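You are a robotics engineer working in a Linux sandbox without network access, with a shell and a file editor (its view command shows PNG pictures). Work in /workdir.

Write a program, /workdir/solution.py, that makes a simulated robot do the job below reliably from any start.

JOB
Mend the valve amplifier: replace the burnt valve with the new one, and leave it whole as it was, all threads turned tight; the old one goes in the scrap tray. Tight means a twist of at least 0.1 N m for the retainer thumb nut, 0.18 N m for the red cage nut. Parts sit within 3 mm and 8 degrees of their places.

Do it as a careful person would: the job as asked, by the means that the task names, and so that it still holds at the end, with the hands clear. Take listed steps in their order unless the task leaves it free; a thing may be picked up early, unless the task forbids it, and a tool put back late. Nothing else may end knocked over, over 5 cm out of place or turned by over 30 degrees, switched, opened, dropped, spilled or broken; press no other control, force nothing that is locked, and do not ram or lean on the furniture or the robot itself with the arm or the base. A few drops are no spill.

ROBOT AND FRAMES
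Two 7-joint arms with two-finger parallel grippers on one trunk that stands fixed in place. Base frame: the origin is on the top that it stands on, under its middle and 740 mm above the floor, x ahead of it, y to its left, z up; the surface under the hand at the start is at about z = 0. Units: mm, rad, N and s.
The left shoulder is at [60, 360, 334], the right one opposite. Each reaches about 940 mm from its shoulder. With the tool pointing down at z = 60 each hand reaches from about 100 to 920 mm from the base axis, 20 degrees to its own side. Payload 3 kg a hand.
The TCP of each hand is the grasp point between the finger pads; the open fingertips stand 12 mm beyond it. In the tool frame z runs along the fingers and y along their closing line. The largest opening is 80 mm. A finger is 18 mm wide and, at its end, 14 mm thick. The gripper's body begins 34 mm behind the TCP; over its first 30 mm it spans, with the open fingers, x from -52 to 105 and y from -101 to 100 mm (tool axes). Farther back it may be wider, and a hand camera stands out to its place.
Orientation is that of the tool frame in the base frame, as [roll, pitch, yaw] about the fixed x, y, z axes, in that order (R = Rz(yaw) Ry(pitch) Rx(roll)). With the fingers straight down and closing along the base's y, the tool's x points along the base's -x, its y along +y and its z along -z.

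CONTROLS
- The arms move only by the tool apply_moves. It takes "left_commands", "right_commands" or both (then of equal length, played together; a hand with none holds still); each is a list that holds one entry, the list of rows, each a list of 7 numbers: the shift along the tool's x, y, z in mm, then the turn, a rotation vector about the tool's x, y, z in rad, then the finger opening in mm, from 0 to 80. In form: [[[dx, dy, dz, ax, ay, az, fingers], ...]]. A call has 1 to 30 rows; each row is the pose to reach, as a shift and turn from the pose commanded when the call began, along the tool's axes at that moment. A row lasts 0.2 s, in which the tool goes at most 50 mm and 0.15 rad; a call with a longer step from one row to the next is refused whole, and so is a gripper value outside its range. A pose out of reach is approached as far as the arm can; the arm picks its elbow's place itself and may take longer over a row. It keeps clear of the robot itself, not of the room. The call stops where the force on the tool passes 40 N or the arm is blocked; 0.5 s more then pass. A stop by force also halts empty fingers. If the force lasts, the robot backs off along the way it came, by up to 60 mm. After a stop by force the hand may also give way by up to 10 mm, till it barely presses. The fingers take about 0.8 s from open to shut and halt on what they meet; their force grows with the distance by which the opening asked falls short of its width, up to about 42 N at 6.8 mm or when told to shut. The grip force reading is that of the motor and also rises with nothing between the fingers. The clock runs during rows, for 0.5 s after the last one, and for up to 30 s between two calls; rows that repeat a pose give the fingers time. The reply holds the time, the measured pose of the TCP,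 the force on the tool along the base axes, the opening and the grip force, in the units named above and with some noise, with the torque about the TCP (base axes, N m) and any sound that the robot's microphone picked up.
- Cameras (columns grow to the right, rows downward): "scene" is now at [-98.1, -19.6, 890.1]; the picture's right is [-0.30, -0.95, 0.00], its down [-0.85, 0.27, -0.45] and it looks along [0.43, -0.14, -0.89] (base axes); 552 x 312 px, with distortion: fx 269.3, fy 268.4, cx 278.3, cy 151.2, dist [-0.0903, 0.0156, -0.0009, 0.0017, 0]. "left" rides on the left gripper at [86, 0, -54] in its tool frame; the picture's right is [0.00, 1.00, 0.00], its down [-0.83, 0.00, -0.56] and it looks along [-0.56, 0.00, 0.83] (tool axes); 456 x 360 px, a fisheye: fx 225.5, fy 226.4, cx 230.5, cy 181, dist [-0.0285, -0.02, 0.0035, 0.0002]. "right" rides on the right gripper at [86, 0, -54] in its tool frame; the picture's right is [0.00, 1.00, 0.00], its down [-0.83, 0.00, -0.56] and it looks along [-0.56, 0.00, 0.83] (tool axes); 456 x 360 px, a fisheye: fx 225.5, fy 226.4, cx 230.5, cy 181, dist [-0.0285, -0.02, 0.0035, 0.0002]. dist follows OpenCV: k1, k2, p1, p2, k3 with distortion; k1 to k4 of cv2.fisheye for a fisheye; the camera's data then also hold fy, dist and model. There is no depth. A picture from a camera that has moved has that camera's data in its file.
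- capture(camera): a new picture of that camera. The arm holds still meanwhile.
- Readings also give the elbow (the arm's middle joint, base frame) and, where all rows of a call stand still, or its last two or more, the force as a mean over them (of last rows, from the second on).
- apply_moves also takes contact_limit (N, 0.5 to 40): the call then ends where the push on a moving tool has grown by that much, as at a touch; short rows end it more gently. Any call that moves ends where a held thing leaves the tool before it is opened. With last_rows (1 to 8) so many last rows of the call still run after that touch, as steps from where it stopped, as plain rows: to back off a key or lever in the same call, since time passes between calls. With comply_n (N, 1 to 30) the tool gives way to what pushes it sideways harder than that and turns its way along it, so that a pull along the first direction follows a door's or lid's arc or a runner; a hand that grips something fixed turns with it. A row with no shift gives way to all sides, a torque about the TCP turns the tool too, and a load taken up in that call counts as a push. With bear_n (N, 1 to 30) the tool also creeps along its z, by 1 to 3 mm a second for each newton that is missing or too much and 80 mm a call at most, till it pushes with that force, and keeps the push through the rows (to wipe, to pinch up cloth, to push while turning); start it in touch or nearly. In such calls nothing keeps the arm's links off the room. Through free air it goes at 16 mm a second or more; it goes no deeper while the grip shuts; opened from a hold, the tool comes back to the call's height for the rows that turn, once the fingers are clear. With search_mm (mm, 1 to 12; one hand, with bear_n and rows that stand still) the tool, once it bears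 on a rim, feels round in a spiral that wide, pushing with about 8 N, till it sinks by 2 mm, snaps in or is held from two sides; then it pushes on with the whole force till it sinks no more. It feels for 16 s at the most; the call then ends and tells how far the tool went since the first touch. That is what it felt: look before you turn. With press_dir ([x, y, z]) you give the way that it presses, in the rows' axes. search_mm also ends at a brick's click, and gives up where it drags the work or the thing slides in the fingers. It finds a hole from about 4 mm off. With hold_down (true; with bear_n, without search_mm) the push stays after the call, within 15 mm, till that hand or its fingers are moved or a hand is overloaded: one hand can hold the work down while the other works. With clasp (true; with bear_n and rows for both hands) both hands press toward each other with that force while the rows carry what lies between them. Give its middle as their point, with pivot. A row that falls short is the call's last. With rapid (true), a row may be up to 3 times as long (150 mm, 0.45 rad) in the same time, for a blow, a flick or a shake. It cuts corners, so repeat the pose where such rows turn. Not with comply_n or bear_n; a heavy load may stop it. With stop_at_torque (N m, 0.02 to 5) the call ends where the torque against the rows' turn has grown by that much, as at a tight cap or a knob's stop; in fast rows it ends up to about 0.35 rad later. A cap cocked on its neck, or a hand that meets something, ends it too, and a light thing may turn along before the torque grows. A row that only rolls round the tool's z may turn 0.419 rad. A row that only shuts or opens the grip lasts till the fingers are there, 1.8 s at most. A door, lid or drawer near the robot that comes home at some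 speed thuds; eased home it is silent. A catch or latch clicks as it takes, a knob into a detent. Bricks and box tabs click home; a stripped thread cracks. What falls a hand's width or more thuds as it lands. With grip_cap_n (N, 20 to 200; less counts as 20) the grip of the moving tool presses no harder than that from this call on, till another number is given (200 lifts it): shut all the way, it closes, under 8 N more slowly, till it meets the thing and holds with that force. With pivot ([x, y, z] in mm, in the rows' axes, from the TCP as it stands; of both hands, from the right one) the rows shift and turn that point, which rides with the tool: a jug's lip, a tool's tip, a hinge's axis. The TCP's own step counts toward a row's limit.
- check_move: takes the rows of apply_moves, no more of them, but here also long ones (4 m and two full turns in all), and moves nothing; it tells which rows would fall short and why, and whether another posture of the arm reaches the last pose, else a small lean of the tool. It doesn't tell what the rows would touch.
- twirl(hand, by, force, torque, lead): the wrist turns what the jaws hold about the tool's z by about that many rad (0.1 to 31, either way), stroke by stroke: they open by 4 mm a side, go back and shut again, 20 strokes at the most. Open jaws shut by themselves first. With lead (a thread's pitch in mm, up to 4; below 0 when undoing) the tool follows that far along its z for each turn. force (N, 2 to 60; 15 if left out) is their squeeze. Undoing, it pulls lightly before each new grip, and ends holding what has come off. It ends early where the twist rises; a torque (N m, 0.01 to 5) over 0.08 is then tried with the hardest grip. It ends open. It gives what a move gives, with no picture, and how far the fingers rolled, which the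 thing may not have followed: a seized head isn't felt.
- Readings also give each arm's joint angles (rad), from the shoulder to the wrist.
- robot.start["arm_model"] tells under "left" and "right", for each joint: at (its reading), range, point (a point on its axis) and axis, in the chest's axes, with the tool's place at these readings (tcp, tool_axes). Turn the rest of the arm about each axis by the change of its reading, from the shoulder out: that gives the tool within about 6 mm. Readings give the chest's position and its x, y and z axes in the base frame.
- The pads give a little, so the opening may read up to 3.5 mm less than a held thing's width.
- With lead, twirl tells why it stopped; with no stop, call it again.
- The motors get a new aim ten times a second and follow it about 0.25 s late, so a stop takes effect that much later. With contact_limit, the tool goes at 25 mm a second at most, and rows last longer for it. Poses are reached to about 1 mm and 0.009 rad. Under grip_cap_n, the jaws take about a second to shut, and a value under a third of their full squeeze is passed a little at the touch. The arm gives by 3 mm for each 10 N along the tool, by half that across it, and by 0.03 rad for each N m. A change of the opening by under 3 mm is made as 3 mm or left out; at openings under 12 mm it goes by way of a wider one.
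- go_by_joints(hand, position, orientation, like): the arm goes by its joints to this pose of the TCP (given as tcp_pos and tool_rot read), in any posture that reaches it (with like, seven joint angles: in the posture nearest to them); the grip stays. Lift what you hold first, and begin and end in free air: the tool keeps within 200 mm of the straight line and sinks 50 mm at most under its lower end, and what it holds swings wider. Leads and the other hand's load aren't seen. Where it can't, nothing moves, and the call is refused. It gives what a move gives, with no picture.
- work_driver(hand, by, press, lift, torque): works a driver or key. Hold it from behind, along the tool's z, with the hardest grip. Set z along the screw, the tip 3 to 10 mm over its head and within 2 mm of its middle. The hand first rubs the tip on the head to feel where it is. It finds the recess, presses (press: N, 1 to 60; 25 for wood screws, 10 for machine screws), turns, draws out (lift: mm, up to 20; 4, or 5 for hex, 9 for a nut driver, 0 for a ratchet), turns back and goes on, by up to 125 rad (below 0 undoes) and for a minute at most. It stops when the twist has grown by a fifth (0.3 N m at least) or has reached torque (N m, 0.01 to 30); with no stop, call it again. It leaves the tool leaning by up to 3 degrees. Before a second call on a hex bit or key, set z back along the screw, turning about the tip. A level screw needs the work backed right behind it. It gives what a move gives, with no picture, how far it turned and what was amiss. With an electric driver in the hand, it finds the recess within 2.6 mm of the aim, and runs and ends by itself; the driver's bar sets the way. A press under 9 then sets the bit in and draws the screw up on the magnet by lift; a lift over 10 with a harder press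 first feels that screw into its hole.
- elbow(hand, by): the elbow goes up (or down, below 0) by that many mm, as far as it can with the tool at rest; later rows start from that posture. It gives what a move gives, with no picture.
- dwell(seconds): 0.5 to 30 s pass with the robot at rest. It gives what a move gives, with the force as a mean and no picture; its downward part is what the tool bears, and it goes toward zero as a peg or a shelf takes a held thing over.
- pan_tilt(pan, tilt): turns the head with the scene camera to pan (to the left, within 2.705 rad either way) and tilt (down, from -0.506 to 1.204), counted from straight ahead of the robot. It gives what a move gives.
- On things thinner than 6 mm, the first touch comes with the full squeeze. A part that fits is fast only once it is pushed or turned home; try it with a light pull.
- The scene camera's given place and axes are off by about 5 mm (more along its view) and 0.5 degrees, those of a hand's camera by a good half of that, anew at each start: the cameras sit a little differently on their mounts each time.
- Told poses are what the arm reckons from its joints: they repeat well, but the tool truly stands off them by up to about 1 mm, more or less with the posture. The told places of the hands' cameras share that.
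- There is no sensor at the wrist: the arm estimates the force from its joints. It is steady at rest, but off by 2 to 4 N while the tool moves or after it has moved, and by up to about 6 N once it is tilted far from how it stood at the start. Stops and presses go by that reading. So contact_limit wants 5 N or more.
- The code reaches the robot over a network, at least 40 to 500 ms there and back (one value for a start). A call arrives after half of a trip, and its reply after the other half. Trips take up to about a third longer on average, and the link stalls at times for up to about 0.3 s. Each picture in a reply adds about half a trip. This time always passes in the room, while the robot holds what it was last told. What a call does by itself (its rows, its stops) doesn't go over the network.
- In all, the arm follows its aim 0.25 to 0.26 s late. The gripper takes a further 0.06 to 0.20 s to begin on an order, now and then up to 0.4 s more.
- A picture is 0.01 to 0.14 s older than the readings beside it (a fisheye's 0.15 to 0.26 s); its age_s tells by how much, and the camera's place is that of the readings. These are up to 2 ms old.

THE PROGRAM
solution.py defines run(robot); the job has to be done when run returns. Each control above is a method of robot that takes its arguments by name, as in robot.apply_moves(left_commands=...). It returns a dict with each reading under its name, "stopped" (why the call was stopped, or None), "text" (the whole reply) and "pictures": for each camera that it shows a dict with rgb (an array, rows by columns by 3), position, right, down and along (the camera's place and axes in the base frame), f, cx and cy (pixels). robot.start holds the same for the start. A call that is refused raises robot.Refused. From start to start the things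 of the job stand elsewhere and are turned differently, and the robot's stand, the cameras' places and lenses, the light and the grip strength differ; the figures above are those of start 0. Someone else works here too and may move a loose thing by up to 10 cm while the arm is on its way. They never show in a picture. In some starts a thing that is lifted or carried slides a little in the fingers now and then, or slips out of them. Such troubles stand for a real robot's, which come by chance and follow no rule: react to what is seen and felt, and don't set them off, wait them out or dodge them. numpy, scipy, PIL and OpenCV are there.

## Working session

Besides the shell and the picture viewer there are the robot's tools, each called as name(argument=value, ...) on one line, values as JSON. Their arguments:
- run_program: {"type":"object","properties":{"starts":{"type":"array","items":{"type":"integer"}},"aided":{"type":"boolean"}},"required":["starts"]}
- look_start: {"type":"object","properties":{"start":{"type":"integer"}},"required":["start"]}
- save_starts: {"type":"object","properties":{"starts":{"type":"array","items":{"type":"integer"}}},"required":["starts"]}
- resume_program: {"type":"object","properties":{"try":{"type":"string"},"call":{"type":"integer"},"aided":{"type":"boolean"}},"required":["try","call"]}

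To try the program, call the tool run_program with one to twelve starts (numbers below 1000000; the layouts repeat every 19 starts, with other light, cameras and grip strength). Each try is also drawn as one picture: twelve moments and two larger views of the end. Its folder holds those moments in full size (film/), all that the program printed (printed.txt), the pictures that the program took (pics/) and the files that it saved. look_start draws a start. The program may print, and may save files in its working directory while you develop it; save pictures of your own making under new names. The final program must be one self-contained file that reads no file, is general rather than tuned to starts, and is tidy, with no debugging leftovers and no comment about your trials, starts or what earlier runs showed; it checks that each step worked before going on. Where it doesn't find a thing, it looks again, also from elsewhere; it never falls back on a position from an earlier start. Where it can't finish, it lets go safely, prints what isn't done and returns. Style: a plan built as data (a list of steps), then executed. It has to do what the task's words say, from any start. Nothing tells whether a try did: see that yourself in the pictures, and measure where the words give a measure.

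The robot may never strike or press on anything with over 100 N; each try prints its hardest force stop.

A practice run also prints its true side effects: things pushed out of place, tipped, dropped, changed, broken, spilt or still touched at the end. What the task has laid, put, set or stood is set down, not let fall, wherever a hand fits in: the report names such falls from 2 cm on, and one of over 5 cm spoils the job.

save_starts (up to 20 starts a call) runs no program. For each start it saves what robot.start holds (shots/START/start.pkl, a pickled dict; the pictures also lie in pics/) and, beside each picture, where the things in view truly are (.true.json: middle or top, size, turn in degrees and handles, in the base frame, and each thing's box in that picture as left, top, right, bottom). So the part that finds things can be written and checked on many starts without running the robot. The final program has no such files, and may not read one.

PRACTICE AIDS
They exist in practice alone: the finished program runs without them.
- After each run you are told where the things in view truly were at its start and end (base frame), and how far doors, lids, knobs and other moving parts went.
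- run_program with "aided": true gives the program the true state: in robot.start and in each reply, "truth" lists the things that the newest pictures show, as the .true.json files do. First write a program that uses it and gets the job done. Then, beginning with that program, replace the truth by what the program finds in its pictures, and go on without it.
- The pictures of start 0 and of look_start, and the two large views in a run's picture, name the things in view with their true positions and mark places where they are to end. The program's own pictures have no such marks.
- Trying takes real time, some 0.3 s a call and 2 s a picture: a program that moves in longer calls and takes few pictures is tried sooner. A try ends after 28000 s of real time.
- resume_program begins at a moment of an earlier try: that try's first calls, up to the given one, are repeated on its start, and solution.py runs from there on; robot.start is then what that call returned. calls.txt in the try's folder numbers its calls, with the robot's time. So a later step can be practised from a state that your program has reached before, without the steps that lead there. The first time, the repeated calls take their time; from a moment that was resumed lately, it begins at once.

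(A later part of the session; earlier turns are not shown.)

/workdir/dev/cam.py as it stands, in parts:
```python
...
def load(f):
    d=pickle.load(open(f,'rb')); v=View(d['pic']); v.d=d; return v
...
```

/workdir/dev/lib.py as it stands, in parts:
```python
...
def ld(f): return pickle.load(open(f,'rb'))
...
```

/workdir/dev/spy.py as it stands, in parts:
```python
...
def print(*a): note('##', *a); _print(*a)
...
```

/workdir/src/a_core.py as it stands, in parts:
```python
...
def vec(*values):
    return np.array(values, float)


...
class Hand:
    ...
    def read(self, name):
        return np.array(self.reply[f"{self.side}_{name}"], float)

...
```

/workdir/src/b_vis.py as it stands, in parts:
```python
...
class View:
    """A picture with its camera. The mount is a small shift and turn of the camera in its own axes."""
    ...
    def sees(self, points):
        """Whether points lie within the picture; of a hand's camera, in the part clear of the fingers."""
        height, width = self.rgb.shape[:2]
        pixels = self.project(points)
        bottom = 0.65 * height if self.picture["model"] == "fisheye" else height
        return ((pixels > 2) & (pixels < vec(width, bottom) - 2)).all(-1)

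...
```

```bash
cd /workdir; cat dev/lg.sh; dev/lg.sh 028_start26 36 140 230 | grep -v "TRUE\|CHECK" | cut -c1-210 | head -120
```

```text
#!/bin/bash
# lg.sh run from to : compact log between call numbers
awk -v a=$2 -v b=$3 '{ if ($1 ~ /^[0-9]+$/) n=$1+0; if (n>=a && n<=b) print }' /workdir/runs/$1/log.txt | grep -v "^      TRUE" | sed -e 's/np.float64//; s/\.move\.travel/.mv/; s/overlook/ov/; s/fit_new_valve/fnv/; s/scrap_burnt_valve/sbv/; s/locate_valve/lv/; s/valve_guesses/vg/; s/can_move.reaches CHECK left hand would fall short/CHK/; s/STOP stopped in /STOP /; s/(left hand): //; s/the force on the tool changed by as much as was asked.*/touch/; s/; the commanded pose.*//; s/{.contact_limit.: \([0-9]*\)}/CL\1/; s/{.grip_cap_n.: \([0-9]*\)}/cap\1/; s/{.stop_at_torque.: 0.75}//; s/, / /g; s/ tilt 0 / /' | cut -c1-${4:-170}
36 trial.truth_of PIC left [398.0 362.0 260.0]
## RESULT tip_drop outer thumb nut (50 40) True calls 1 35 believed [398.8 361.8 13.5] true [([397.0 362.0 7.0] 0 158)]
STEP 36 trial <function tip_drop at 0x7f0648120cc0> outer thumb nut 50 40 True
TRIAL tip_drop red cage nut (50 40)
38 t563 trial.tip_drop.locate.glance_at.ov.move_to_first L [383.9 368.0 69.2] yaw -89 tilt 15 F [0.7 1.0 1.2] Tz -0.16 w 12.0 0.0   
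39 trial.tip_drop.locate.glance_at.ov PIC left [384.0 437.0 144.0]
   > sightings ('red cage nut' [[383.1 436.7 17.3]])
41 t569 trial.tip_drop.locate.retrieve.seek.examine.views_round.ov.move_to_first L [434.6 485.6 145.6] yaw 18 tilt 15 F [-1.0 0.2 -0.5] Tz -0.06 w 12.0 0.0   
42 trial.tip_drop.locate.retrieve.seek.examine.views_round.ov PIC left [370.0 464.0 221.0]
44 t575 trial.tip_drop.locate.retrieve.seek.examine.views_round.ov.move_to_first L [379.9 341.4 85.6] yaw -81 tilt 15 F [0.9 1.0 1.7] Tz 0.08 w 12.0 0.1   
45 trial.tip_drop.locate.retrieve.seek.examine.views_round.ov PIC left [369.0 410.0 160.0]
47 t577 trial.tip_drop.locate.retrieve.seek.examine.views_round.ov.move_to_first L [398.8 369.9 85.4] yaw -77 tilt 15 F [-1.3 -0.8 1.4] Tz 0.03 w 12.0 0.0   
48 trial.tip_drop.locate.retrieve.seek.examine.views_round.ov PIC left [383.0 437.0 160.0]
   > find_loose ('red cage nut' 40 (0.98) [382.7 436.7 17.3] 1 'aspect' 0 'ground' 0.0)
   > find_loose ('red cage nut' 4 (0.91) [382.6 436.5 17.3] 1 'aspect' 0 'ground' 0.0)
50 t581 trial.tip_drop.locate.retrieve.upside_down.ov.move_to_first L [355.3 548.2 204.2] yaw -77 tilt 1 F [-0.8 0.3 1.3] Tz -0.04 w 12.0 0.1   
51 trial.tip_drop.locate.retrieve.upside_down.ov PIC left [336.0 633.0 257.0]
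   > sightings ('red cage nut' [[382.5 438.2 17.3]])
   > shows_collar False
54 t588 trial.tip_drop.locate.retrieve.outer.approach.move L [382.9 440.6 138.0] yaw 70 tilt 22 F [-0.5 0.7 1.8] Tz -0.09 w 38.1 0.1   
55 t591 trial.tip_drop.locate.retrieve.outer.approach.move L [382.8 423.9 44.0] yaw 91 tilt 25 F [0.4 1.1 2.3] Tz -0.09 w 38.1 0.0   
   > approach (0 1 25 0 (6.8) 90)
56 t593 trial.tip_drop.locate.retrieve.close_on.settle L [382.5 423.6 44.0] yaw 91 tilt 25 F [0.4 0.5 2.0] Tz -0.02 w 38.1 0.2   
57 t594 trial.tip_drop.locate.retrieve.close_on.settle L [382.9 424.7 43.8] yaw 91 tilt 25 F [-0.6 -0.3 3.4] Tz -0.18 w 38.1 0.1   
58 t596 trial.tip_drop.locate.retrieve.close_on.settle L [382.8 423.6 43.8] yaw 91 tilt 25 F [0.0 0.3 3.0] Tz -0.16 w 38.1 0.0   
59 t598 trial.tip_drop.locate.retrieve.close_on.feel L [382.0 437.2 17.1] yaw 91 tilt 25 F [-0.5 0.4 2.3] Tz 0.03 w 38.1 0.0 CL8  
60 t600 trial.tip_drop.locate.retrieve.close_on.grip.fingers L [382.0 437.1 17.1] yaw 91 tilt 25 F [-0.6 0.5 2.4] Tz 0.06 w 27.0 39.3 cap200  
61 t602 trial.tip_drop.locate.retrieve.lift L [382.2 437.1 46.7] yaw 91 tilt 25 F [-0.2 0.2 1.5] Tz -0.18 w 27.0 38.8   
63 t605 trial.tip_drop.locate.retrieve.park.move_to_first L [384.9 422.0 39.8] yaw 90 tilt 25 F [1.2 0.4 1.7] Tz 0.24 w 26.7 38.6   
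64 t608 trial.tip_drop.locate.retrieve.park.feel L [384.7 421.8 17.7] yaw 90 tilt 25 F [-1.1 -0.2 1.7] Tz -0.09 w 26.7 39.3 CL8 STOP row 11 touch
      TEXT left joints allow a turn about the tool's z of: [6.283 -1.222] | stopped in row 11 touch
65 t610 trial.tip_drop.locate.retrieve.park.release.fingers L [384.7 421.9 17.6] yaw 90 tilt 25 F [-1.1 -0.3 1.4] Tz -0.07 w 37.5 0.0   
66 t611 trial.tip_drop.locate.retrieve.park.release.back_off L [384.5 407.1 49.7] yaw 90 tilt 25 F [-0.3 0.2 1.8] Tz -0.22 w 37.5 0.1   
68 t616 trial.tip_drop.locate.retrieve.seek.examine.views_round.ov.move_to_first L [393.2 386.1 87.2] yaw -52 tilt 16 F [0.4 1.1 1.1] Tz -0.07 w 37.5 0.0   
69 t618 trial.tip_drop.locate.retrieve.seek.examine.views_round.ov.move_to_first L [390.2 382.5 86.0] yaw -74 tilt 15 F [0.1 0.7 1.3] Tz -0.08 w 37.5 0.1   
70 trial.tip_drop.locate.retrieve.seek.examine.views_round.ov PIC left [371.0 449.0 160.0]
72 t621 trial.tip_drop.locate.retrieve.seek.examine.views_round.ov.move_to_first L [378.6 326.3 85.6] yaw -84 tilt 15 F [0.6 0.4 1.3] Tz -0.15 w 37.5 0.0   
73 trial.tip_drop.locate.retrieve.seek.examine.views_round.ov PIC left [372.0 394.0 161.0]
75 t624 trial.tip_drop.locate.retrieve.seek.examine.views_round.ov.move_to_first L [397.9 354.5 85.2] yaw -79 tilt 15 F [-1.3 -1.0 0.8] Tz -0.13 w 37.5 0.1   
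76 trial.tip_drop.locate.retrieve.seek.examine.views_round.ov PIC left [386.0 422.0 160.0]
   > find_loose ('red cage nut' 40 (1.0) [384.9 424.9 17.3] 5 'aspect' 0 'ground' 0.0)
   > find_loose ('red cage nut' 4 (0.9) [385.0 425.0 17.3] 3 'aspect' 0 'ground' 0.0)
78 t628 trial.tip_drop.locate.retrieve.upside_down.ov.move_to_first L [363.3 537.7 205.0] yaw -79 tilt 1 F [-0.2 -1.3 1.2] Tz -0.08 w 37.5 0.0   
79 trial.tip_drop.locate.retrieve.upside_down.ov PIC left [348.0 623.0 258.0]
   > sightings ('red cage nut' [])
81 t631 trial.tip_drop.locate.retrieve.upside_down.ov.move_to_first L [363.4 537.6 205.0] yaw -79 tilt 1 F [-0.2 -1.3 1.2] Tz -0.07 w 37.5 0.1   
82 trial.tip_drop.locate.retrieve.upside_down.ov PIC left [348.0 623.0 258.0]
   > sightings ('red cage nut' [])
84 t636 trial.tip_drop.locate.retrieve.upside_down.ov.move_to_first L [497.0 446.9 204.8] yaw -169 tilt 1 F [-0.2 -0.6 0.9] Tz -0.06 w 37.5 0.1   
85 trial.tip_drop.locate.retrieve.upside_down.ov PIC left [583.0 463.0 257.0]
   > sightings ('red cage nut' [[386.1 424.4 17.3]])
   > shows_collar False
94 t644 trial.tip_drop.locate.retrieve.outer.approach.move L [385.9 407.9 40.5] yaw -87 tilt 38 F [-0.1 -0.2 2.6] Tz -0.01 w 37.5 0.1   
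   > approach (0 -1 38 0 (7.4) 90)
95 t646 trial.tip_drop.locate.retrieve.close_on.settle L [386.1 407.7 40.5] yaw -87 tilt 38 F [-1.5 0.0 3.6] Tz -0.15 w 37.5 0.1   
96 t648 trial.tip_drop.locate.retrieve.close_on.feel L [385.1 425.2 18.2] yaw -87 tilt 38 F [0.8 -1.1 3.4] Tz -0.01 w 37.5 0.0 CL8  
97 t650 trial.tip_drop.locate.retrieve.close_on.grip.fingers L [385.1 425.2 18.1] yaw -87 tilt 38 F [0.9 -1.1 3.4] Tz -0.01 w 26.1 39.2 cap200  
98 t652 trial.tip_drop.locate.retrieve.lift L [384.9 426.1 48.1] yaw -87 tilt 38 F [0.1 -0.6 2.9] Tz -0.12 w 26.1 39.6   
100 t656 trial.tip_drop.locate.retrieve.park.move_to_first L [354.3 407.3 38.9] yaw -90 tilt 38 F [-1.3 0.5 2.7] Tz 0.0 w 26.1 38.5   
101 t659 trial.tip_drop.locate.retrieve.park.feel L [354.9 406.7 17.9] yaw -90 tilt 38 F [-0.6 0.2 3.3] Tz -0.12 w 26.1 39.3 CL8 STOP row 11 touch
102 t660 trial.tip_drop.locate.retrieve.park.release.fingers L [354.9 406.8 17.8] yaw -90 tilt 38 F [-0.7 0.2 3.3] Tz -0.12 w 38.1 0.1   
103 t661 trial.tip_drop.locate.retrieve.park.release.back_off L [354.6 384.9 45.3] yaw -90 tilt 38 F [-0.4 1.3 2.2] Tz -0.19 w 38.1 0.1   
105 t668 trial.tip_drop.locate.retrieve.seek.examine.views_round.ov.move_to_first L [407.8 450.3 146.3] yaw 15 tilt 15 F [-0.4 -0.1 0.1] Tz -0.07 w 38.1 0.0   
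106 trial.tip_drop.locate.retrieve.seek.examine.views_round.ov PIC left [341.0 432.0 221.0]
108 t672 trial.tip_drop.locate.retrieve.seek.examine.views_round.ov.move_to_first L [393.3 334.2 85.7] yaw -41 tilt 15 F [0.6 0.7 1.3] Tz 0.06 w 38.1 0.0   
109 trial.tip_drop.locate.retrieve.seek.examine.views_round.ov PIC left [342.0 379.0 161.0]
111 t676 trial.tip_drop.locate.retrieve.seek.examine.views_round.ov.move_to_first L [364.9 338.2 85.8] yaw -81 tilt 15 F [0.3 1.0 2.3] Tz -0.1 w 38.1 0.0   
112 trial.tip_drop.locate.retrieve.seek.examine.views_round.ov PIC left [355.0 406.0 161.0]
   > find_loose ('red cage nut' 40 (0.98) [355.3 406.0 17.3] 3 'aspect' 0 'ground' 0.0)
   > find_loose ('red cage nut' 4 (0.9) [355.3 405.6 17.3] 1 'aspect' 0 'ground' 0.0)
114 t680 trial.tip_drop.locate.retrieve.upside_down.ov.move_to_first L [337.0 518.2 204.7] yaw -81 tilt 1 F [0.7 0.4 0.1] Tz 0.04 w 38.1 0.1   
115 trial.tip_drop.locate.retrieve.upside_down.ov PIC left [324.0 603.0 258.0]
   > sightings ('red cage nut' [[355.6 407.0 17.3]])
   > shows_collar False
117 t684 trial.tip_drop.locate.glance_at.ov.move_to_first L [404.1 356.3 129.9] yaw -45 tilt 15 F [0.5 0.1 1.9] Tz 0.0 w 38.1 0.1   
118 trial.tip_drop.locate.glance_at.ov PIC left [355.0 405.0 205.0]
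   > sightings ('red cage nut' [[355.7 405.9 17.3]])
120 t691 trial.tip_drop.take.move L [355.2 406.3 37.6] yaw 90 F [0.6 -1.2 0.5] Tz 0.01 w 38.1 0.1   
121 trial.tip_drop.take PIC left [356.0 320.0 92.0]
   > sightings ('red cage nut' [[355.6 405.8 17.3]])
122 t693 trial.tip_drop.take.close_on.settle L [355.0 406.4 37.9] yaw 90 F [0.5 -0.3 0.3] Tz -0.17 w 38.1 0.0   
123 t694 trial.tip_drop.take.close_on.settle L [355.5 405.6 36.8] yaw 90 F [0.0 0.0 1.4] Tz -0.06 w 38.1 0.0   
124 t696 trial.tip_drop.take.close_on.settle L [355.7 405.8 37.2] yaw 90 F [0.7 -0.4 0.5] Tz -0.07 w 38.1 0.0   
125 t698 trial.tip_drop.take.close_on.feel L [356.5 406.2 14.4] yaw 90 F [-0.5 -0.7 1.0] Tz 0.01 w 38.1 0.1 CL8  
126 t699 trial.tip_drop.take.close_on.grip.fingers L [356.0 406.3 14.5] yaw 90 F [0.6 -1.1 1.6] Tz -0.03 w 26.1 39.0 cap200  
127 t701 trial.tip_drop.take.lift L [356.0 406.2 39.8] yaw 90 F [-0.7 0.8 1.4] Tz -0.03 w 26.1 39.7   
128 t704 trial.tip_drop L [356.5 405.6 42.1] yaw 90 tilt 36 F [-1.5 -2.9 0.7] Tz -0.05 w 26.1 38.8  STOP row 7 the force on the tool passed its limit at 40 N (the readings are from after the  
      TEXT left joints allow a turn about the tool's z of: [5.411 -1.745] | stops so far: 1 the hardest at 40 N | stopped in row 7 the force on the tool passed its limit at 40 N (the readings are from after the
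## Mishap: stopped in row 7 the force on the tool passed its limit at 40 N (the readings are from after the stop)
130 t708 trial.free_hands.park.move_to_first L [384.8 406.7 38.9] yaw 90 F [-0.1 -0.1 0.9] Tz -0.12 w 26.1 39.0   
      TEXT left joints allow a turn about the tool's z of: [4.538 -1.571] | stops so far: 1 the hardest at 40 N
131 t712 trial.free_hands.park.feel L [384.9 406.1 14.4] yaw 90 F [0.3 -0.6 0.4] Tz -0.01 w 26.1 38.9 CL8 STOP row 11 touch
132 t713 trial.free_hands.park.release.fingers L [384.9 406.1 14.4] yaw 90 F [0.3 -0.4 -0.2] Tz -0.01 w 38.1 0.0   
133 t714 trial.free_hands.park.release.back_off L [385.0 406.6 42.1] yaw 90 F [0.1 -0.5 0.6] Tz -0.13 w 38.1 0.0   
135 t720 trial.tip_drop.locate.glance_at.ov.move_to_first L [394.8 351.5 72.1] yaw -53 tilt 12 F [0.2 -0.7 2.0] Tz -0.1 w 38.1 0.1   
136 t722 trial.tip_drop.locate.glance_at.ov.move_to_first L [385.4 338.3 69.7] yaw -90 tilt 15 F [-0.7 -1.8 0.8] Tz -0.18 w 38.1 0.0   
137 trial.tip_drop.locate.glance_at.ov PIC left [386.0 407.0 144.0]
   > sightings ('red cage nut' [[385.5 405.6 17.3]])
139 t727 trial.ov.move_to_first L [440.8 364.0 185.9] yaw -37 tilt 15 F [0.0 1.0 1.4] Tz -0.01 w 38.1 0.1   
140 trial.ov PIC left [386.0 405.0 260.0]
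```

```bash
cd /workdir; dev/lg.sh 028_start26 141 175 230 | grep -v "move_to_first" | cut -c1-200 | head -70; grep -A1 "PIC" runs/028_start26/log.txt | awk '/^(16[0-9]|28[0-9]|37[0-9]) /{n=$1; getline; print n, $0}' | cut -c1-500 | awk 'NR%3==0'
```

```text
141 trial.truth_of PIC left [386.0 405.0 260.0]
## RESULT tip_drop red cage nut (50 40) True calls 36 140 believed [385.5 405.6 17.3] true [([385.0 406.0 9.0] 0 -105)]
STEP 141 trial <function tip_drop at 0x7f0648120cc0> red cage nut 50 40 True
TRIAL tip_drop inner thumb nut (50 90)
144 trial.tip_drop.locate.glance_at.ov PIC left [455.0 345.0 194.0]
   > sightings ('inner thumb nut' [[454.4 346.1 13.5]])
146 t740 trial.tip_drop.take.move L [454.1 360.7 97.4] yaw -53 tilt 3 F [-0.7 0.8 0.8] Tz -0.05 w 27.9 0.1   
147 t743 trial.tip_drop.take.move L [455.0 346.2 34.2] yaw -90 F [-1.1 -0.7 0.9] Tz -0.06 w 27.9 0.0   
148 trial.tip_drop.take PIC left [455.0 432.0 89.0]
   > sightings ('inner thumb nut' [[454.7 346.1 13.5]])
149 t745 trial.tip_drop.take.close_on.settle L [454.8 346.3 34.0] yaw -90 F [-0.4 -0.4 0.3] Tz 0.05 w 27.9 0.1   
150 t746 trial.tip_drop.take.close_on.settle L [454.2 346.2 33.1] yaw -90 F [-1.2 -0.6 0.4] Tz -0.05 w 27.9 0.0   
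151 t748 trial.tip_drop.take.close_on.feel L [454.0 345.8 18.0] yaw -90 F [-0.3 -0.3 1.4] Tz -0.12 w 27.9 0.0 CL8  
152 t750 trial.tip_drop.take.close_on.grip.fingers L [454.0 345.8 18.0] yaw -90 F [-0.2 -0.2 1.5] Tz -0.15 w 17.1 38.7 cap200  
153 t752 trial.tip_drop.take.lift L [453.8 345.8 42.4] yaw -90 F [-0.3 0.1 0.5] Tz -0.18 w 17.1 38.5   
154 t754 trial.tip_drop L [453.9 346.0 90.1] yaw -90 tilt 50 F [-0.9 0.1 3.4] Tz -0.24 w 17.1 39.1   
155 t755 trial.tip_drop.let_fall L [454.1 345.9 89.9] yaw -90 tilt 50 F [-1.0 0.1 3.7] Tz -0.25 w 30.9 0.0   
156 t757 trial.tip_drop.let_fall.fingers L [454.0 345.9 89.9] yaw -90 tilt 50 F [-1.0 0.0 3.8] Tz -0.25 w 0.0 30.6   
## Mishap: TEST drop.
157 t758 trial.free_hands.fingers L [454.0 345.8 89.8] yaw -90 tilt 50 F [-1.0 0.1 3.8] Tz -0.24 w 12.0 0.1   
158 t759 trial.free_hands.back_off L [454.4 322.9 109.5] yaw -90 tilt 50 F [-1.3 0.6 3.4] Tz -0.34 w 12.0 0.0   
161 trial.tip_drop.locate.retrieve.seek.examine.views_round.ov PIC left [442.0 370.0 147.0]
165 trial.tip_drop.locate.retrieve.seek.examine.views_round.ov PIC left [442.0 321.0 207.0]
168 trial.tip_drop.locate.retrieve.seek.examine.views_round.ov PIC left [454.0 346.0 207.0]
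   > find_loose ('inner thumb nut' 40 (0.87) [455.5 390.5 13.5] -7 'aspect' 0 'ground' 0.0)
   > find_loose ('inner thumb nut' 4 (0.87) [455.3 390.8 13.5] 2 'aspect' 0 'ground' 0.0)
171 trial.tip_drop.locate.retrieve.upside_down.ov PIC left [351.0 293.0 184.0]
   > sightings ('inner thumb nut' [[453.7 388.8 13.5]])
   > shows_collar True
## Mishap: there is no room for the fingers at the inner thumb nut.
172 t781 trial.free_hands.fingers L [413.9 353.2 130.8] yaw 43 tilt 1 F [0.4 0.0 1.6] Tz -0.05 w 24.0 0.1   
173 t783 trial.free_hands.back_off L [413.7 351.9 160.7] yaw 43 tilt 1 F [0.1 0.3 0.7] Tz -0.21 w 24.0 0.1   
168       TRUE [('retainer', [520.0, 346.0, 5.0], -90, 0), ('cage', [491.0, 506.0, 55.0], -1, 0), ('new valve', [414.0, -234.0, 15.0], 7, 91), ('nut', [455.0, 391.0, 7.0], 41, 180), ('nut', [397.0, 362.0, 7.0], 158, 0), ('red cage nut', [385.0, 406.0, 9.0], -105, 0), ('leaflet', [570.0, -660.0, 133.0], -90, 0), ('leaflet', [561.0, 2.0, 133.0], -93, 0)]
372       TRUE []
```

```bash
cd /workdir; dev/lg.sh 028_start26 262 305 230 | grep -v "move_to_first" | cut -c1-200 | tail -40; echo; dev/lg.sh 028_start26 355 375 230 | grep -v "move_to_first" | cut -c1-200 | tail -25; cat dev/show.py dev/lib.py
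```

```text
262 trial.truth_of PIC left [520.0 376.0 261.0]
## RESULT tip_drop retainer (50 90) True calls 202 261 believed [519.5 375.9 3.0] true []
STEP 262 trial <function tip_drop at 0x7f0648120cc0> retainer 50 90 True
TRIAL tip_drop red cage nut (50 90)
266 trial.tip_drop.locate.glance_at.ov PIC left [387.0 406.0 145.0]
   > sightings ('red cage nut' [[385.6 405.9 17.3]])
268 t944 trial.tip_drop.take.move L [393.9 393.3 90.3] yaw 53 tilt 3 F [-0.6 -0.3 0.0] Tz -0.06 w 38.4 0.0   
269 t946 trial.tip_drop.take.move L [385.8 406.2 37.8] yaw 90 F [-0.1 -0.3 0.6] Tz 0.03 w 38.4 0.0   
270 trial.tip_drop.take PIC left [387.0 320.0 93.0]
   > sightings ('red cage nut' [[385.3 405.7 17.3]])
271 t949 trial.tip_drop.take.close_on.settle L [385.6 406.1 37.8] yaw 90 F [-0.5 0.2 -0.6] Tz 0.08 w 38.4 0.0   
272 t950 trial.tip_drop.take.close_on.settle L [386.2 406.0 37.6] yaw 90 F [-1.0 -0.8 0.8] Tz 0.04 w 38.4 0.1   
273 t952 trial.tip_drop.take.close_on.settle L [384.8 406.2 36.6] yaw 90 F [-0.9 -1.0 0.1] Tz 0.02 w 38.4 0.1   
274 t954 trial.tip_drop.take.close_on.feel L [386.0 405.7 15.1] yaw 90 F [0.0 0.1 1.2] Tz -0.25 w 38.4 0.1 CL8  
275 t955 trial.tip_drop.take.close_on.grip.fingers L [386.0 405.7 14.9] yaw 90 F [0.1 0.0 1.2] Tz -0.26 w 25.8 38.7 cap200  
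276 t957 trial.tip_drop.take.lift L [385.7 405.7 40.1] yaw 90 F [0.0 0.0 -0.2] Tz -0.08 w 25.8 39.0   
277 t959 trial.tip_drop L [385.7 405.7 91.3] yaw 90 tilt 50 F [-3.4 -2.3 0.5] Tz 0.1 w 25.8 39.2   
278 t961 trial.tip_drop.let_fall L [385.7 405.6 90.9] yaw 90 tilt 50 F [-2.9 -2.2 1.4] Tz 0.04 w 40.8 0.0   
279 t962 trial.tip_drop.let_fall.fingers L [385.7 405.6 90.9] yaw 90 tilt 50 F [-2.9 -2.2 1.4] Tz 0.01 w 0.0 22.6   
## Mishap: TEST drop.
280 t964 trial.free_hands.fingers L [385.7 405.6 90.8] yaw 90 tilt 50 F [-2.9 -2.2 1.3] Tz 0.01 w 12.0 0.1   
281 t965 trial.free_hands.back_off L [385.7 428.6 109.2] yaw 90 tilt 50 F [-2.3 -0.3 0.5] Tz -0.06 w 12.0 0.0   
285 trial.tip_drop.locate.retrieve.seek.examine.views_round.ov PIC left [373.0 432.0 161.0]
288 trial.tip_drop.locate.retrieve.seek.examine.views_round.ov PIC left [373.0 378.0 160.0]
291 trial.tip_drop.locate.retrieve.seek.examine.views_round.ov PIC left [386.0 404.0 161.0]
   > find_loose ('red cage nut' 40 (0.24) [398.8 367.4 17.3] 1 'aspect' 0 'ground' 0.0)
   > find_loose ('red cage nut' 4 (0.08) [397.8 368.4 17.3] -1 'aspect' 0 'ground' 0.0)
294 trial.tip_drop.locate.retrieve.seek.views_round.ov PIC left [361.0 455.0 328.0]
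297 trial.tip_drop.locate.retrieve.seek.views_round.ov PIC left [362.0 355.0 329.0]
300 trial.tip_drop.locate.retrieve.seek.views_round.ov PIC left [386.0 405.0 329.0]
   > find_loose ('red cage nut' 160 (1.01) [245.7 307.3 17.3] 4 'aspect' 0 'ground' 0.0)
303 trial.tip_drop.locate.retrieve.seek.examine.views_round.ov PIC left [233.0 334.0 221.0]

355 t1098 trial.tip_drop.take.close_on.settle L [398.5 361.5 33.8] yaw -60 F [-1.6 0.1 0.1] Tz -0.02 w 27.9 0.1   
356 t1100 trial.tip_drop.take.close_on.feel L [398.8 361.1 17.7] yaw -60 F [-0.7 -0.8 1.6] Tz 0.11 w 27.9 0.0 CL8  
357 t1101 trial.tip_drop.take.close_on.grip.fingers L [398.8 361.0 17.7] yaw -60 F [-0.7 -0.7 1.6] Tz 0.12 w 16.8 39.2 cap200  
358 t1103 trial.tip_drop.take.lift L [398.7 360.7 42.7] yaw -60 F [0.1 -0.8 -0.1] Tz -0.17 w 16.8 38.5   
359 t1105 trial.tip_drop L [399.1 361.5 120.8] yaw -60 tilt 35 F [0.2 0.8 2.3] Tz 0.03 w 16.8 38.4   
360 t1106 trial.tip_drop.let_fall L [399.2 361.5 120.4] yaw -60 tilt 35 F [0.3 0.8 2.9] Tz 0.07 w 30.9 0.1   HEARD thud
      TEXT left joints allow a turn about the tool's z of: [3.142 -2.443] | heard: thud | stops so far: 1 the hardest at 40 N
361 t1108 trial.tip_drop.let_fall.fingers L [399.2 361.5 120.4] yaw -60 tilt 35 F [0.3 0.8 2.8] Tz 0.03 w 0.0 30.3   
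## Mishap: TEST drop.
362 t1109 trial.free_hands.fingers L [399.2 361.5 120.3] yaw -60 tilt 35 F [0.2 0.8 2.8] Tz 0.05 w 12.0 0.1   
363 t1110 trial.free_hands.back_off L [407.8 346.5 144.8] yaw -60 tilt 35 F [-0.1 0.7 0.9] Tz -0.12 w 12.0 0.1   
366 trial.tip_drop.locate.retrieve.seek.examine.views_round.ov PIC left [388.0 385.0 147.0]
369 trial.tip_drop.locate.retrieve.seek.examine.views_round.ov PIC left [388.0 336.0 148.0]
372 trial.tip_drop.locate.retrieve.seek.examine.views_round.ov PIC left [400.0 360.0 147.0]
   > find_loose ('outer thumb nut' 40 (0.2) [405.8 408.3 13.5] -31 'aspect' 0 'ground' 0.0)
   > find_loose ('outer thumb nut' 4 (0.48) [405.3 413.6 9.1] 7 'aspect' 1 'ground' 0.0)
## Mishap: there is no room for the fingers at the outer thumb nut.
373 t1124 trial.free_hands.fingers L [448.4 312.2 72.2] yaw -45 tilt 15 F [-0.5 -0.2 0.5] Tz -0.1 w 24.0 0.0   
374 t1126 trial.free_hands.back_off L [454.1 306.8 100.9] yaw -45 tilt 15 F [-0.6 -0.5 0.3] Tz -0.07 w 24.0 0.0   
import sys,pickle,numpy as np,cv2
from PIL import Image
out,cols,scale=sys.argv[1],int(sys.argv[2]),float(sys.argv[3])
ims=[]
for f in sys.argv[4:]:
    d=pickle.load(open(f,'rb')); im=np.ascontiguousarray(d['pic']['rgb']).astype(np.uint8)
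    im=cv2.resize(im,(int(456*scale),int(360*scale)),interpolation=cv2.INTER_CUBIC)
    cv2.putText(im,f.split('/')[-2][:3]+f.split('/')[-2][9:]+' '+f[-8:-4],(3,14),0,0.5,(255,255,0),1); ims.append(im)
while len(ims)%cols: ims.append(ims[0]*0)
Image.fromarray(np.vstack([np.hstack(ims[i:i+cols]) for i in range(0,len(ims),cols)])).save(out)
import glob,pickle,sys,time,json
for _f in sorted(glob.glob('/workdir/src/[a-f]_*.py')): exec(compile(open(_f).read(),_f,'exec'))
def ld(f): return pickle.load(open(f,'rb'))
def tr(d,name): return [t for t in d['truth'] or [] if t['name']==name]
```

```bash
cd /workdir; R=runs/028_start26; python3 dev/show.py /tmp/a.png 3 1.0 $R/c0168.pkl $R/c0171.pkl $R/c0303.pkl $R/c0372.pkl $R/c0369.pkl $R/c0262.pkl; dev/lg.sh 028_start26 303 316 | grep -v move_to_first;  dev/lg.sh 028_start26 202 261 | grep  "  >\|##"; grep -A1 "^30[0-9] .*PIC\|^37[0-9] .*PIC\|^38[0-9] .*PIC" $R/log.txt | grep TRUE | cut -c1-400
```

```text
303 trial.tip_drop.locate.retrieve.seek.examine.views_round.ov PIC left [233.0 334.0 221.0]
306 trial.tip_drop.locate.retrieve.seek.examine.views_round.ov PIC left [233.0 280.0 161.0]
309 trial.tip_drop.locate.retrieve.seek.examine.views_round.ov PIC left [246.0 306.0 161.0]
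   > find_loose ('red cage nut' 40 (1.0) [243.5 306.5 17.3] 4 'aspect' 0 'ground' 0.0)
   > find_loose ('red cage nut' 4 (0.98) [243.6 306.2 17.3] -1 'aspect' 0 'ground' 0.0)
313 trial.tip_drop.locate.retrieve.upside_down.ov PIC left [438.0 250.0 258.0]
   > sightings ('red cage nut' [[246.6 304.9 17.3]])
   > shows_collar True
## Mishap: there is no room for the fingers at the red cage nut.
314 t1026 trial.free_hands.fingers L [353.5 274.9 204.9] yaw 164 tilt 1 F [0.5 -1.0 0.1] Tz -0.07 w 24.0 0.2   
315 t1027 trial.free_hands.back_off L [354.1 274.5 235.1] yaw 164 tilt 1 F [-0.3 0.8 0.6] Tz -0.06 w 24.0 0.0   
## RESULT tip_drop inner thumb nut (50 90) False calls 141 201 believed [455.4 391.1 13.5] true [([455.0 391.0 7.0] 180 41)]
   > sightings ('retainer' [([520.9 345.6 3.0] -90.0)])
   > sightings ('retainer' [([520.3 346.5 3.0] -89.9)])
## Mishap: TEST drop.
   > find_loose ('retainer' 40 (0.55) [504.9 386.6 3.0] 61 'aspect' 0 'ground' 0.0)
   > find_loose ('retainer' 4 (0.48) [504.9 386.0 3.0] 62 'aspect' 0 'ground' 0.0)
   > approach (0 -1 0 0 (6.2) 0)
   > find_loose ('retainer' 40 (0.68) [519.9 376.1 3.0] 90 'aspect' 0 'ground' 0.0)
   > find_loose ('retainer' 4 (0.61) [520.1 375.7 3.0] 90 'aspect' 0 'ground' 0.0)
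   > sightings ('retainer' [([519.5 375.9 3.0] 90.0)])
      TRUE []
      TRUE []
      TRUE []
      TRUE []
      TRUE []
      TRUE []
      TRUE []
      TRUE []
      TRUE []
```

View /tmp/a.png

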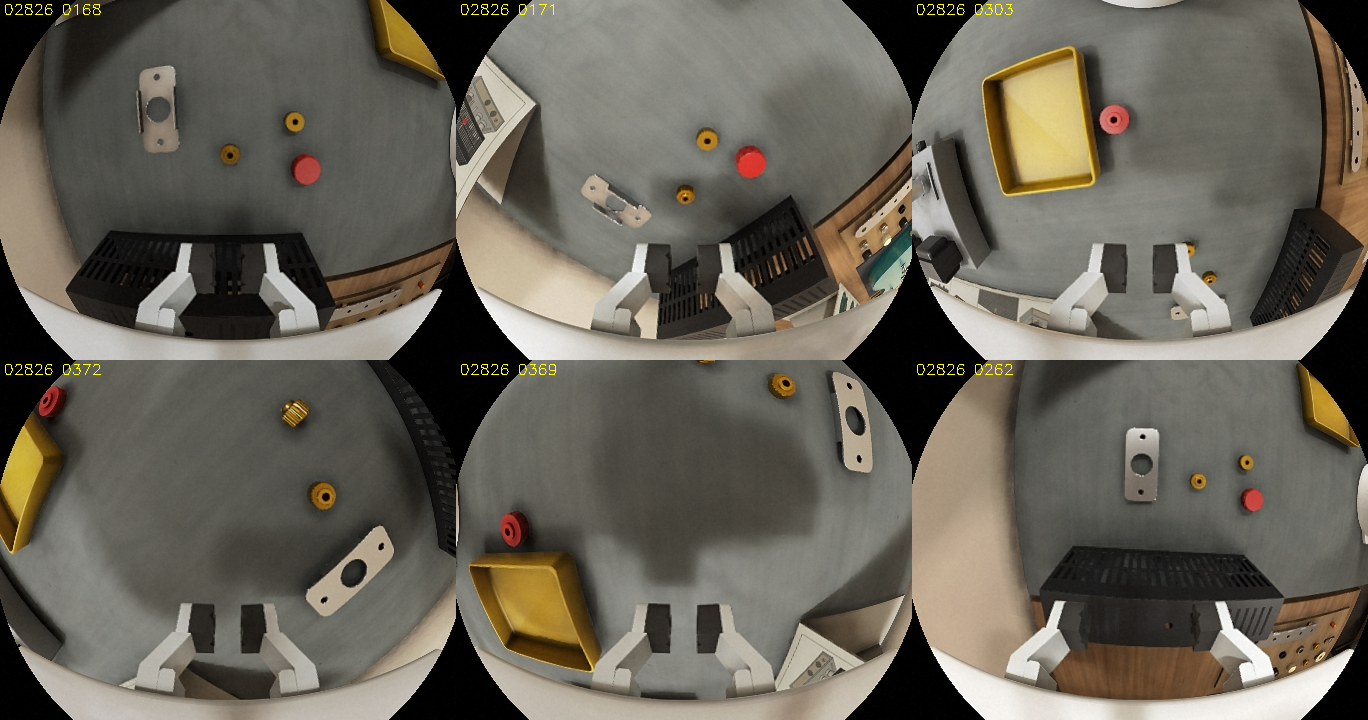

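```bash
cd /workdir; grep -h "^DROP" runs/*/log.txt | cut -c1-170; grep -l "^DROP" runs/*/log.txt; ls runs | tr '\n' ' '
```

```text
DROP retainer from [267.2, 384.6, 109.5] to [269.0, 382.4, 5.0] tilt 0 yaw -96.0
DROP retainer from [142.9, 173.7, 249.0] to [137.0, 172.4, 5.0] tilt 0 yaw -102.0
DROP failed retainer stopped in row 14 (left hand): the force on the tool passed its limit at 40 N (the readings are from after the stop); the commanded pose is now the m
DROP outer thumb nut from [139.9, 228.0, 205.4] to [134.0, 208.4, 10.0] tilt 90 yaw 163.0
DROP inner thumb nut from [112.8, 112.2, 192.3] unseen
DROP failed red cage nut the fingers meet something on their way to the red cage nut
DROP retainer from [85.9, 290.0, 62.0] to [85.8, 307.1, 5.0] tilt 0 yaw -10.0
DROP failed retainer stopped in row 9 (left hand): the force on the tool passed its limit at 40 N (the readings are from after the stop); the commanded pose is now the me
DROP outer thumb nut from [62.2, 110.3, 148.0] to [94.8, 199.1, 8.0] tilt 90 yaw -89.0
DROP inner thumb nut from [202.4, 384.0, 141.2] to [202.8, 383.1, 7.0] tilt 0 yaw -67.0
DROP inner thumb nut from [74.7, 239.5, 67.0] to [90.8, 263.1, 7.0] tilt 0 yaw -74.0
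DROP failed red cage nut the fingers meet something on their way to the red cage nut
DROP retainer from [62.6, 260.7, 62.0] to [69.8, 263.5, 24.0] tilt 21 yaw -91.0
DROP outer thumb nut from [20.9, -28.9, 210.0] to [17.8, -38.5, 59.0] tilt 0 yaw 69.0
DROP inner thumb nut from [10.7, 61.3, 185.9] to [40.8, 74.5, 59.0] tilt 0 yaw 28.0
DROP red cage nut from [72.1, 272.8, 63.8] to [65.8, 221.5, 15.0] tilt 166 yaw 72.0
DROP retainer from [18.5, 30.7, 205.0] to [54.8, 29.5, 57.0] tilt 180 yaw -65.0
DROP outer thumb nut from [-0.3, -95.6, 189.5] unseen
DROP inner thumb nut from [93.2, 158.8, 162.0] to [92.8, 155.5, 7.0] tilt 0 yaw -69.0
DROP failed inner thumb nut stopped in row 17 (left hand): the force on the tool passed its limit at 40 N (the readings are from after the stop); the commanded pose is no
DROP failed red cage nut stopped in row 11 (left hand): the force on the tool passed its limit at 40 N (the readings are from after the stop); the commanded pose is now t
DROP retainer from [238.3, 365.6, 61.0] to [241.5, 368.9, 5.0] tilt 0 yaw -89.0
DROP retainer from [32.4, 94.7, 180.2] to [34.5, 100.9, 60.0] tilt 10 yaw -89.0
DROP outer thumb nut from [137.0, 350.3, 66.0] to [139.5, 362.9, 7.0] tilt 0 yaw 67.0
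DROP outer thumb nut from [66.6, 121.3, 158.0] to [118.5, 172.9, 8.0] tilt 90 yaw 42.0
DROP inner thumb nut from [76.2, 127.4, 148.0] to [77.5, 132.9, 7.0] tilt 0 yaw -68.0
DROP failed inner thumb nut the inner thumb nut is not seen well enough
DROP failed red cage nut the fingers meet something on their way to the red cage nut
DROP retainer from [158.5, 236.3, 192.5] to [169.4, 215.2, 5.0] tilt 0 yaw 118.0
DROP failed retainer stopped in row 30 (left hand): the force on the tool passed its limit at 40 N (the readings are from after the stop); the commanded pose is now the m
DROP outer thumb nut from [134.5, 184.3, 149.1] to [122.4, 135.2, 7.0] tilt 0 yaw 128.0
DROP failed outer thumb nut stopped in row 24 (left hand): the force on the tool passed its limit at 40 N (the readings are from after the stop); the commanded pose is no
DROP inner thumb nut from [134.7, 185.6, 119.7] to [136.4, 185.2, 7.0] tilt 0 yaw 4.0
DROP inner thumb nut from [43.5, 11.4, 210.0] to [44.4, 10.2, 59.0] tilt 0 yaw -67.0
DROP failed red cage nut the fingers meet something on their way to the red cage nut
runs/019_start20/log.txt
runs/019_start21/log.txt
runs/019_start23/log.txt
runs/019_start24/log.txt
runs/019_start26/log.txt
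runs/019_start32/log.txt
002_start1 003_start0 004_start0 005_start0 006_start0 006_start2 007_start0 008_start0 009_start0 010_start0 010_start1 010_start2 010_start3 010_start4 010_start5 010_start6 010_start7 010_start8 010_start9 011_start0 011_start1 011_start2 011_start3 011_start4 011_start5 012_start0 013_start0 014_start0 014_start1 014_start12 014_start3 014_start9 015_start12 015_start2 016_start12 016_start4 017_start20 017_start21 017_start23 017_start25 017_start26 017_start27 017_start28 017_start29 017_start30 017_start31 017_start34 017_start37 018_start20 018_start21 018_start22 018_start23 018_start24 018_start25 018_start26 018_start27 018_start30 018_start32 018_start34 018_start37 019_start20 019_start21 019_start23 019_start24 019_start26 019_start32 020_start21 020_start23 020_start25 020_start27 020_start28 020_start30 020_start32 020_start37 021_start37 022_start23 022_start26 022_start27 022_start28 022_start31 022_start32 022_start34 022_start37 023_start27 024_start23 024_start26 024_start28 024_start34 024_start37 025_start37 026_start37 027_start42 027_start49 027_start51 028_start26 
```

```bash
cd /workdir; cat > dev/t40.py <<'EOF'
exec(open('/workdir/dev/lib.py').read())
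from PIL import Image
rows=[]
for f in sorted(glob.glob('/workdir/runs/019_*/c*.pkl')+glob.glob('/workdir/runs/022_start26/c*.pkl')+glob.glob('/workdir/runs/028_*/c*.pkl')):
    d=ld(f)
    for t in d['truth'] or []:
        if t['name'] in('retainer thumb nut','red cage nut','valve retainer') and t.get('tilt',0)>8:
            v=View(d['pic'],d['mount']); c=vec(*t['centre'])
            if np.linalg.norm(v.eye-c)<230 and v.sees(c): print(f[14:],t['name'],t['centre'],t['tilt'],t['yaw'],t.get('size'),np.round(v.eye-c))
EOF
python3 dev/t40.py | awk '{k=$1; sub(/\/.*/,"",k); k=k $2 $3 $4 $5 $6; if (c[k]++<4) print}' | cut -c1-170 | head -70
```

```text
019_start20/c0328.pkl retainer thumb nut [388.0, 321.0, 10.0] 90 163.0 [18.0, 18.0, 13.0] [  4.   1. 133.]
019_start20/c0334.pkl retainer thumb nut [388.0, 321.0, 10.0] 90 163.0 [18.0, 18.0, 13.0] [  4.  69. 173.]
019_start21/c0327.pkl retainer thumb nut [399.0, 212.0, 8.0] 90 -89.0 [18.0, 18.0, 13.0] [  1.  -1. 193.]
019_start21/c0330.pkl retainer thumb nut [399.0, 212.0, 8.0] 90 -89.0 [18.0, 18.0, 13.0] [-59.  -1. 173.]
019_start21/c0333.pkl retainer thumb nut [399.0, 212.0, 8.0] 90 -89.0 [18.0, 18.0, 13.0] [  1.  70. 173.]
019_start21/c0372.pkl retainer thumb nut [399.0, 212.0, 8.0] 90 -89.0 [18.0, 18.0, 13.0] [ -3.  63. 132.]
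019_start23/c0304.pkl valve retainer [373.0, 226.0, 24.0] 21 -91.0 [82.0, 36.0, 10.0] [  1.   2. 127.]
019_start23/c0307.pkl valve retainer [373.0, 226.0, 24.0] 21 -91.0 [82.0, 36.0, 10.0] [-59.   0. 167.]
019_start23/c0310.pkl valve retainer [373.0, 226.0, 24.0] 21 -91.0 [82.0, 36.0, 10.0] [  1.  70. 168.]
019_start23/c0313.pkl valve retainer [373.0, 226.0, 24.0] 21 -91.0 [82.0, 36.0, 10.0] [ 71. 110. 168.]
019_start23/c0385.pkl red cage nut [369.0, 184.0, 15.0] 166 72.0 [28.0, 28.0, 17.0] [  0.  -1. 187.]
019_start23/c0388.pkl red cage nut [369.0, 184.0, 15.0] 166 72.0 [28.0, 28.0, 17.0] [-60.  -0. 167.]
019_start23/c0391.pkl red cage nut [369.0, 184.0, 15.0] 166 72.0 [28.0, 28.0, 17.0] [  0.  70. 168.]
019_start24/c0293.pkl valve retainer [309.0, 42.0, 57.0] 180 -65.0 [82.0, 36.0, 10.0] [  2.   2. 192.]
019_start24/c0296.pkl valve retainer [309.0, 42.0, 57.0] 180 -65.0 [82.0, 36.0, 10.0] [-60.   2. 173.]
019_start24/c0299.pkl valve retainer [309.0, 42.0, 57.0] 180 -65.0 [82.0, 36.0, 10.0] [  0.  73. 173.]
019_start26/c0316.pkl valve retainer [289.0, 62.0, 60.0] 10 -89.0 [82.0, 36.0, 10.0] [  3.  -1. 190.]
019_start26/c0319.pkl valve retainer [289.0, 62.0, 60.0] 10 -89.0 [82.0, 36.0, 10.0] [-59.  -2. 170.]
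019_start26/c0323.pkl valve retainer [289.0, 62.0, 60.0] 10 -89.0 [82.0, 36.0, 10.0] [  3.  71. 170.]
019_start26/c0361.pkl valve retainer [289.0, 62.0, 60.0] 10 -89.0 [82.0, 36.0, 10.0] [ 27.  73. 118.]
019_start26/c0361.pkl retainer thumb nut [373.0, 134.0, 8.0] 90 42.0 [18.0, 18.0, 13.0] [-57.   1. 170.]
019_start26/c0393.pkl retainer thumb nut [373.0, 134.0, 8.0] 90 42.0 [18.0, 18.0, 13.0] [-36. -38. 186.]
019_start26/c0408.pkl retainer thumb nut [373.0, 134.0, 8.0] 90 42.0 [18.0, 18.0, 13.0] [-37. -39. 186.]
022_start26/c0487.pkl retainer thumb nut [388.0, 318.0, 7.0] 180 133.0 [18.0, 18.0, 13.0] [ -8.  24. 139.]
022_start26/c0490.pkl retainer thumb nut [388.0, 318.0, 7.0] 180 133.0 [18.0, 18.0, 13.0] [ -8. -21. 139.]
022_start26/c0493.pkl retainer thumb nut [388.0, 318.0, 7.0] 180 133.0 [18.0, 18.0, 13.0] [  4.  -0. 199.]
022_start26/c0496.pkl retainer thumb nut [388.0, 318.0, 7.0] 180 133.0 [18.0, 18.0, 13.0] [  2.  -3. 187.]
022_start26/c0519.pkl retainer thumb nut [245.0, -111.0, 144.0] 62 176.0 [18.0, 18.0, 13.0] [ 11. -26. 149.]
022_start26/c0531.pkl retainer thumb nut [253.0, -116.0, 144.0] 90 -65.0 [18.0, 18.0, 13.0] [ -3.   3. 148.]
022_start26/c0534.pkl retainer thumb nut [253.0, -116.0, 144.0] 90 -65.0 [18.0, 18.0, 13.0] [ -3.   2. 215.]
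022_start26/c0558.pkl retainer thumb nut [253.0, -115.0, 144.0] 95 -42.0 [18.0, 18.0, 13.0] [ -1.  -3. 148.]
022_start26/c0561.pkl retainer thumb nut [253.0, -115.0, 144.0] 95 -42.0 [18.0, 18.0, 13.0] [ -2.  -3. 214.]
028_start26/c0161.pkl retainer thumb nut [455.0, 391.0, 7.0] 180 41.0 [18.0, 18.0, 13.0] [-12. -23. 139.]
028_start26/c0165.pkl retainer thumb nut [455.0, 391.0, 7.0] 180 41.0 [18.0, 18.0, 13.0] [-14. -68. 198.]
028_start26/c0168.pkl retainer thumb nut [455.0, 391.0, 7.0] 180 41.0 [18.0, 18.0, 13.0] [ -2. -44. 199.]
028_start26/c0171.pkl retainer thumb nut [455.0, 391.0, 7.0] 180 41.0 [18.0, 18.0, 13.0] [-103.  -95.  176.]
028_start26/c0226.pkl valve retainer [505.0, 386.0, 5.0] 180 -119.0 [82.0, 36.0, 10.0] [ -5. -80. 194.]
028_start26/c0229.pkl valve retainer [505.0, 386.0, 5.0] 180 -119.0 [82.0, 36.0, 10.0] [ 16. -40. 194.]
```

```bash
cd /workdir; grep -A1 " PIC " runs/028_start26/log.txt | awk '/PIC/{n=$1} /TRUE/{print n, length($0)}' | awk '$1>200 && $1<290' | tr '\n' ';'; echo; dev/lg.sh 028_start26 226 250 | cut -c1-200; ls runs/028_start26/pics | wc -l; ls runs/028_start26 | wc -l; df -h /workdir | tail -1; du -sh runs
```

```text
202 398;205 443;208 395;223 311;226 355;229 355;246 13;250 13;253 13;257 13;261 13;262 13;266 13;270 13;285 13;288 13;
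226 trial.tip_drop.locate.retrieve.seek.examine.views_round.ov PIC left [501.0 304.0 200.0]
228 t865 trial.tip_drop.locate.retrieve.seek.examine.views_round.ov.move_to_first L [523.8 414.4 125.5] yaw 88 tilt 15 F [0.6 -1.9 0.0] Tz -0.23 w 12.0 0.1   
229 trial.tip_drop.locate.retrieve.seek.examine.views_round.ov PIC left [522.0 345.0 200.0]
   > find_loose ('retainer' 40 (0.55) [504.9 386.6 3.0] 61 'aspect' 0 'ground' 0.0)
   > find_loose ('retainer' 4 (0.48) [504.9 386.0 3.0] 62 'aspect' 0 'ground' 0.0)
232 t870 trial.tip_drop.locate.retrieve.outer.approach.move L [505.1 386.2 43.9] yaw 61 F [0.6 -0.6 1.1] Tz -0.21 w 48.0 0.1   
   > approach (0 -1 0 0 (6.2) 0)
233 t871 trial.tip_drop.locate.retrieve.close_on.settle L [505.3 386.2 44.2] yaw 61 F [1.8 -0.7 0.8] Tz 0.06 w 48.0 0.0   
234 t873 trial.tip_drop.locate.retrieve.close_on.settle L [505.0 385.9 44.0] yaw 61 F [0.5 -0.9 0.7] Tz -0.08 w 48.0 0.1   
235 t876 trial.tip_drop.locate.retrieve.close_on.feel L [504.9 385.8 14.2] yaw 61 F [0.0 0.6 1.0] Tz -0.11 w 48.0 0.1 CL8  
236 t877 trial.tip_drop.locate.retrieve.close_on.grip.fingers L [504.9 385.9 14.2] yaw 61 F [-0.2 0.5 1.0] Tz -0.12 w 35.4 38.9 cap200  
237 t879 trial.tip_drop.locate.retrieve.lift L [504.7 385.9 43.9] yaw 61 F [1.3 -0.4 0.1] Tz -0.1 w 35.4 39.2   
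239 t882 trial.tip_drop.locate.retrieve.park.move_to_first L [519.2 376.7 38.9] yaw 90 F [-0.7 0.6 0.3] Tz -0.11 w 35.4 38.6   
240 t886 trial.tip_drop.locate.retrieve.park.feel L [519.2 376.4 14.3] yaw 90 F [0.1 -0.4 1.4] Tz 0.09 w 35.4 39.0 CL8 STOP row 12 touch
241 t887 trial.tip_drop.locate.retrieve.park.release.fingers L [519.2 376.4 14.2] yaw 90 F [0.0 -0.3 1.1] Tz 0.08 w 48.3 0.1   
242 t888 trial.tip_drop.locate.retrieve.park.release.back_off L [519.2 376.7 35.6] yaw 90 F [0.9 -0.8 0.9] Tz -0.19 w 48.3 0.0   
244 t894 trial.tip_drop.locate.retrieve.seek.examine.views_round.ov.move_to_first L [510.9 353.5 122.0] yaw -53 tilt 12 F [-1.3 -1.5 1.2] Tz -0.18 w 48.3 0.1   
245 t896 trial.tip_drop.locate.retrieve.seek.examine.views_round.ov.move_to_first L [508.8 348.6 125.7] yaw -82 tilt 15 F [-0.1 -0.4 1.3] Tz -0.11 w 48.3 0.0   
246 trial.tip_drop.locate.retrieve.seek.examine.views_round.ov PIC left [500.0 417.0 200.0]
248 t902 trial.tip_drop.locate.retrieve.seek.examine.views_round.ov.move_to_first L [504.2 398.3 125.7] yaw 66 tilt 11 F [-0.6 -1.1 0.0] Tz 0.06 w 48.3 0.0   
249 t904 trial.tip_drop.locate.retrieve.seek.examine.views_round.ov.move_to_first L [503.6 405.6 125.2] yaw 87 tilt 15 F [-0.1 -1.4 -0.3] Tz -0.16 w 48.3 0.1   
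250 trial.tip_drop.locate.retrieve.seek.examine.views_round.ov PIC left [500.0 336.0 200.0]
178
103
/dev/vda        252G  4.5G   77G   6% /
3.0G	runs
```

```bash
cd /workdir; python3 - <<'EOF'
import pickle,glob
for n in (229,246,250,372):
    d=pickle.load(open('runs/028_start26/c%04d.pkl'%n,'rb')); print(n, None if d['truth'] is None else [t['name'] for t in d['truth']])
EOF
ls runs/028_start26/pics | tail -5; tail -3 runs/028_start26/calls.txt | cut -c1-200; for r in runs/024_start*; do grep -c "TRUE \[\]" $r/log.txt; done
```

```text
229 ['valve retainer', 'valve cage', 'new valve', 'retainer thumb nut', 'retainer thumb nut', 'red cage nut', 'scrap', 'scrap tray', 'control plate', 'blue bar magnet', 'leaflet', 'brass base plate', 'pickup cover', 'cover board', 'leaflet', 'red bar magnet']
246 []
250 []
372 []
706_left.png
709_left.json
709_left.png
712_left.json
712_left.png
653 1149.5 s apply_moves
654 1149.7 s capture
655 1152.3 s apply_moves
0
0
0
0
0
```

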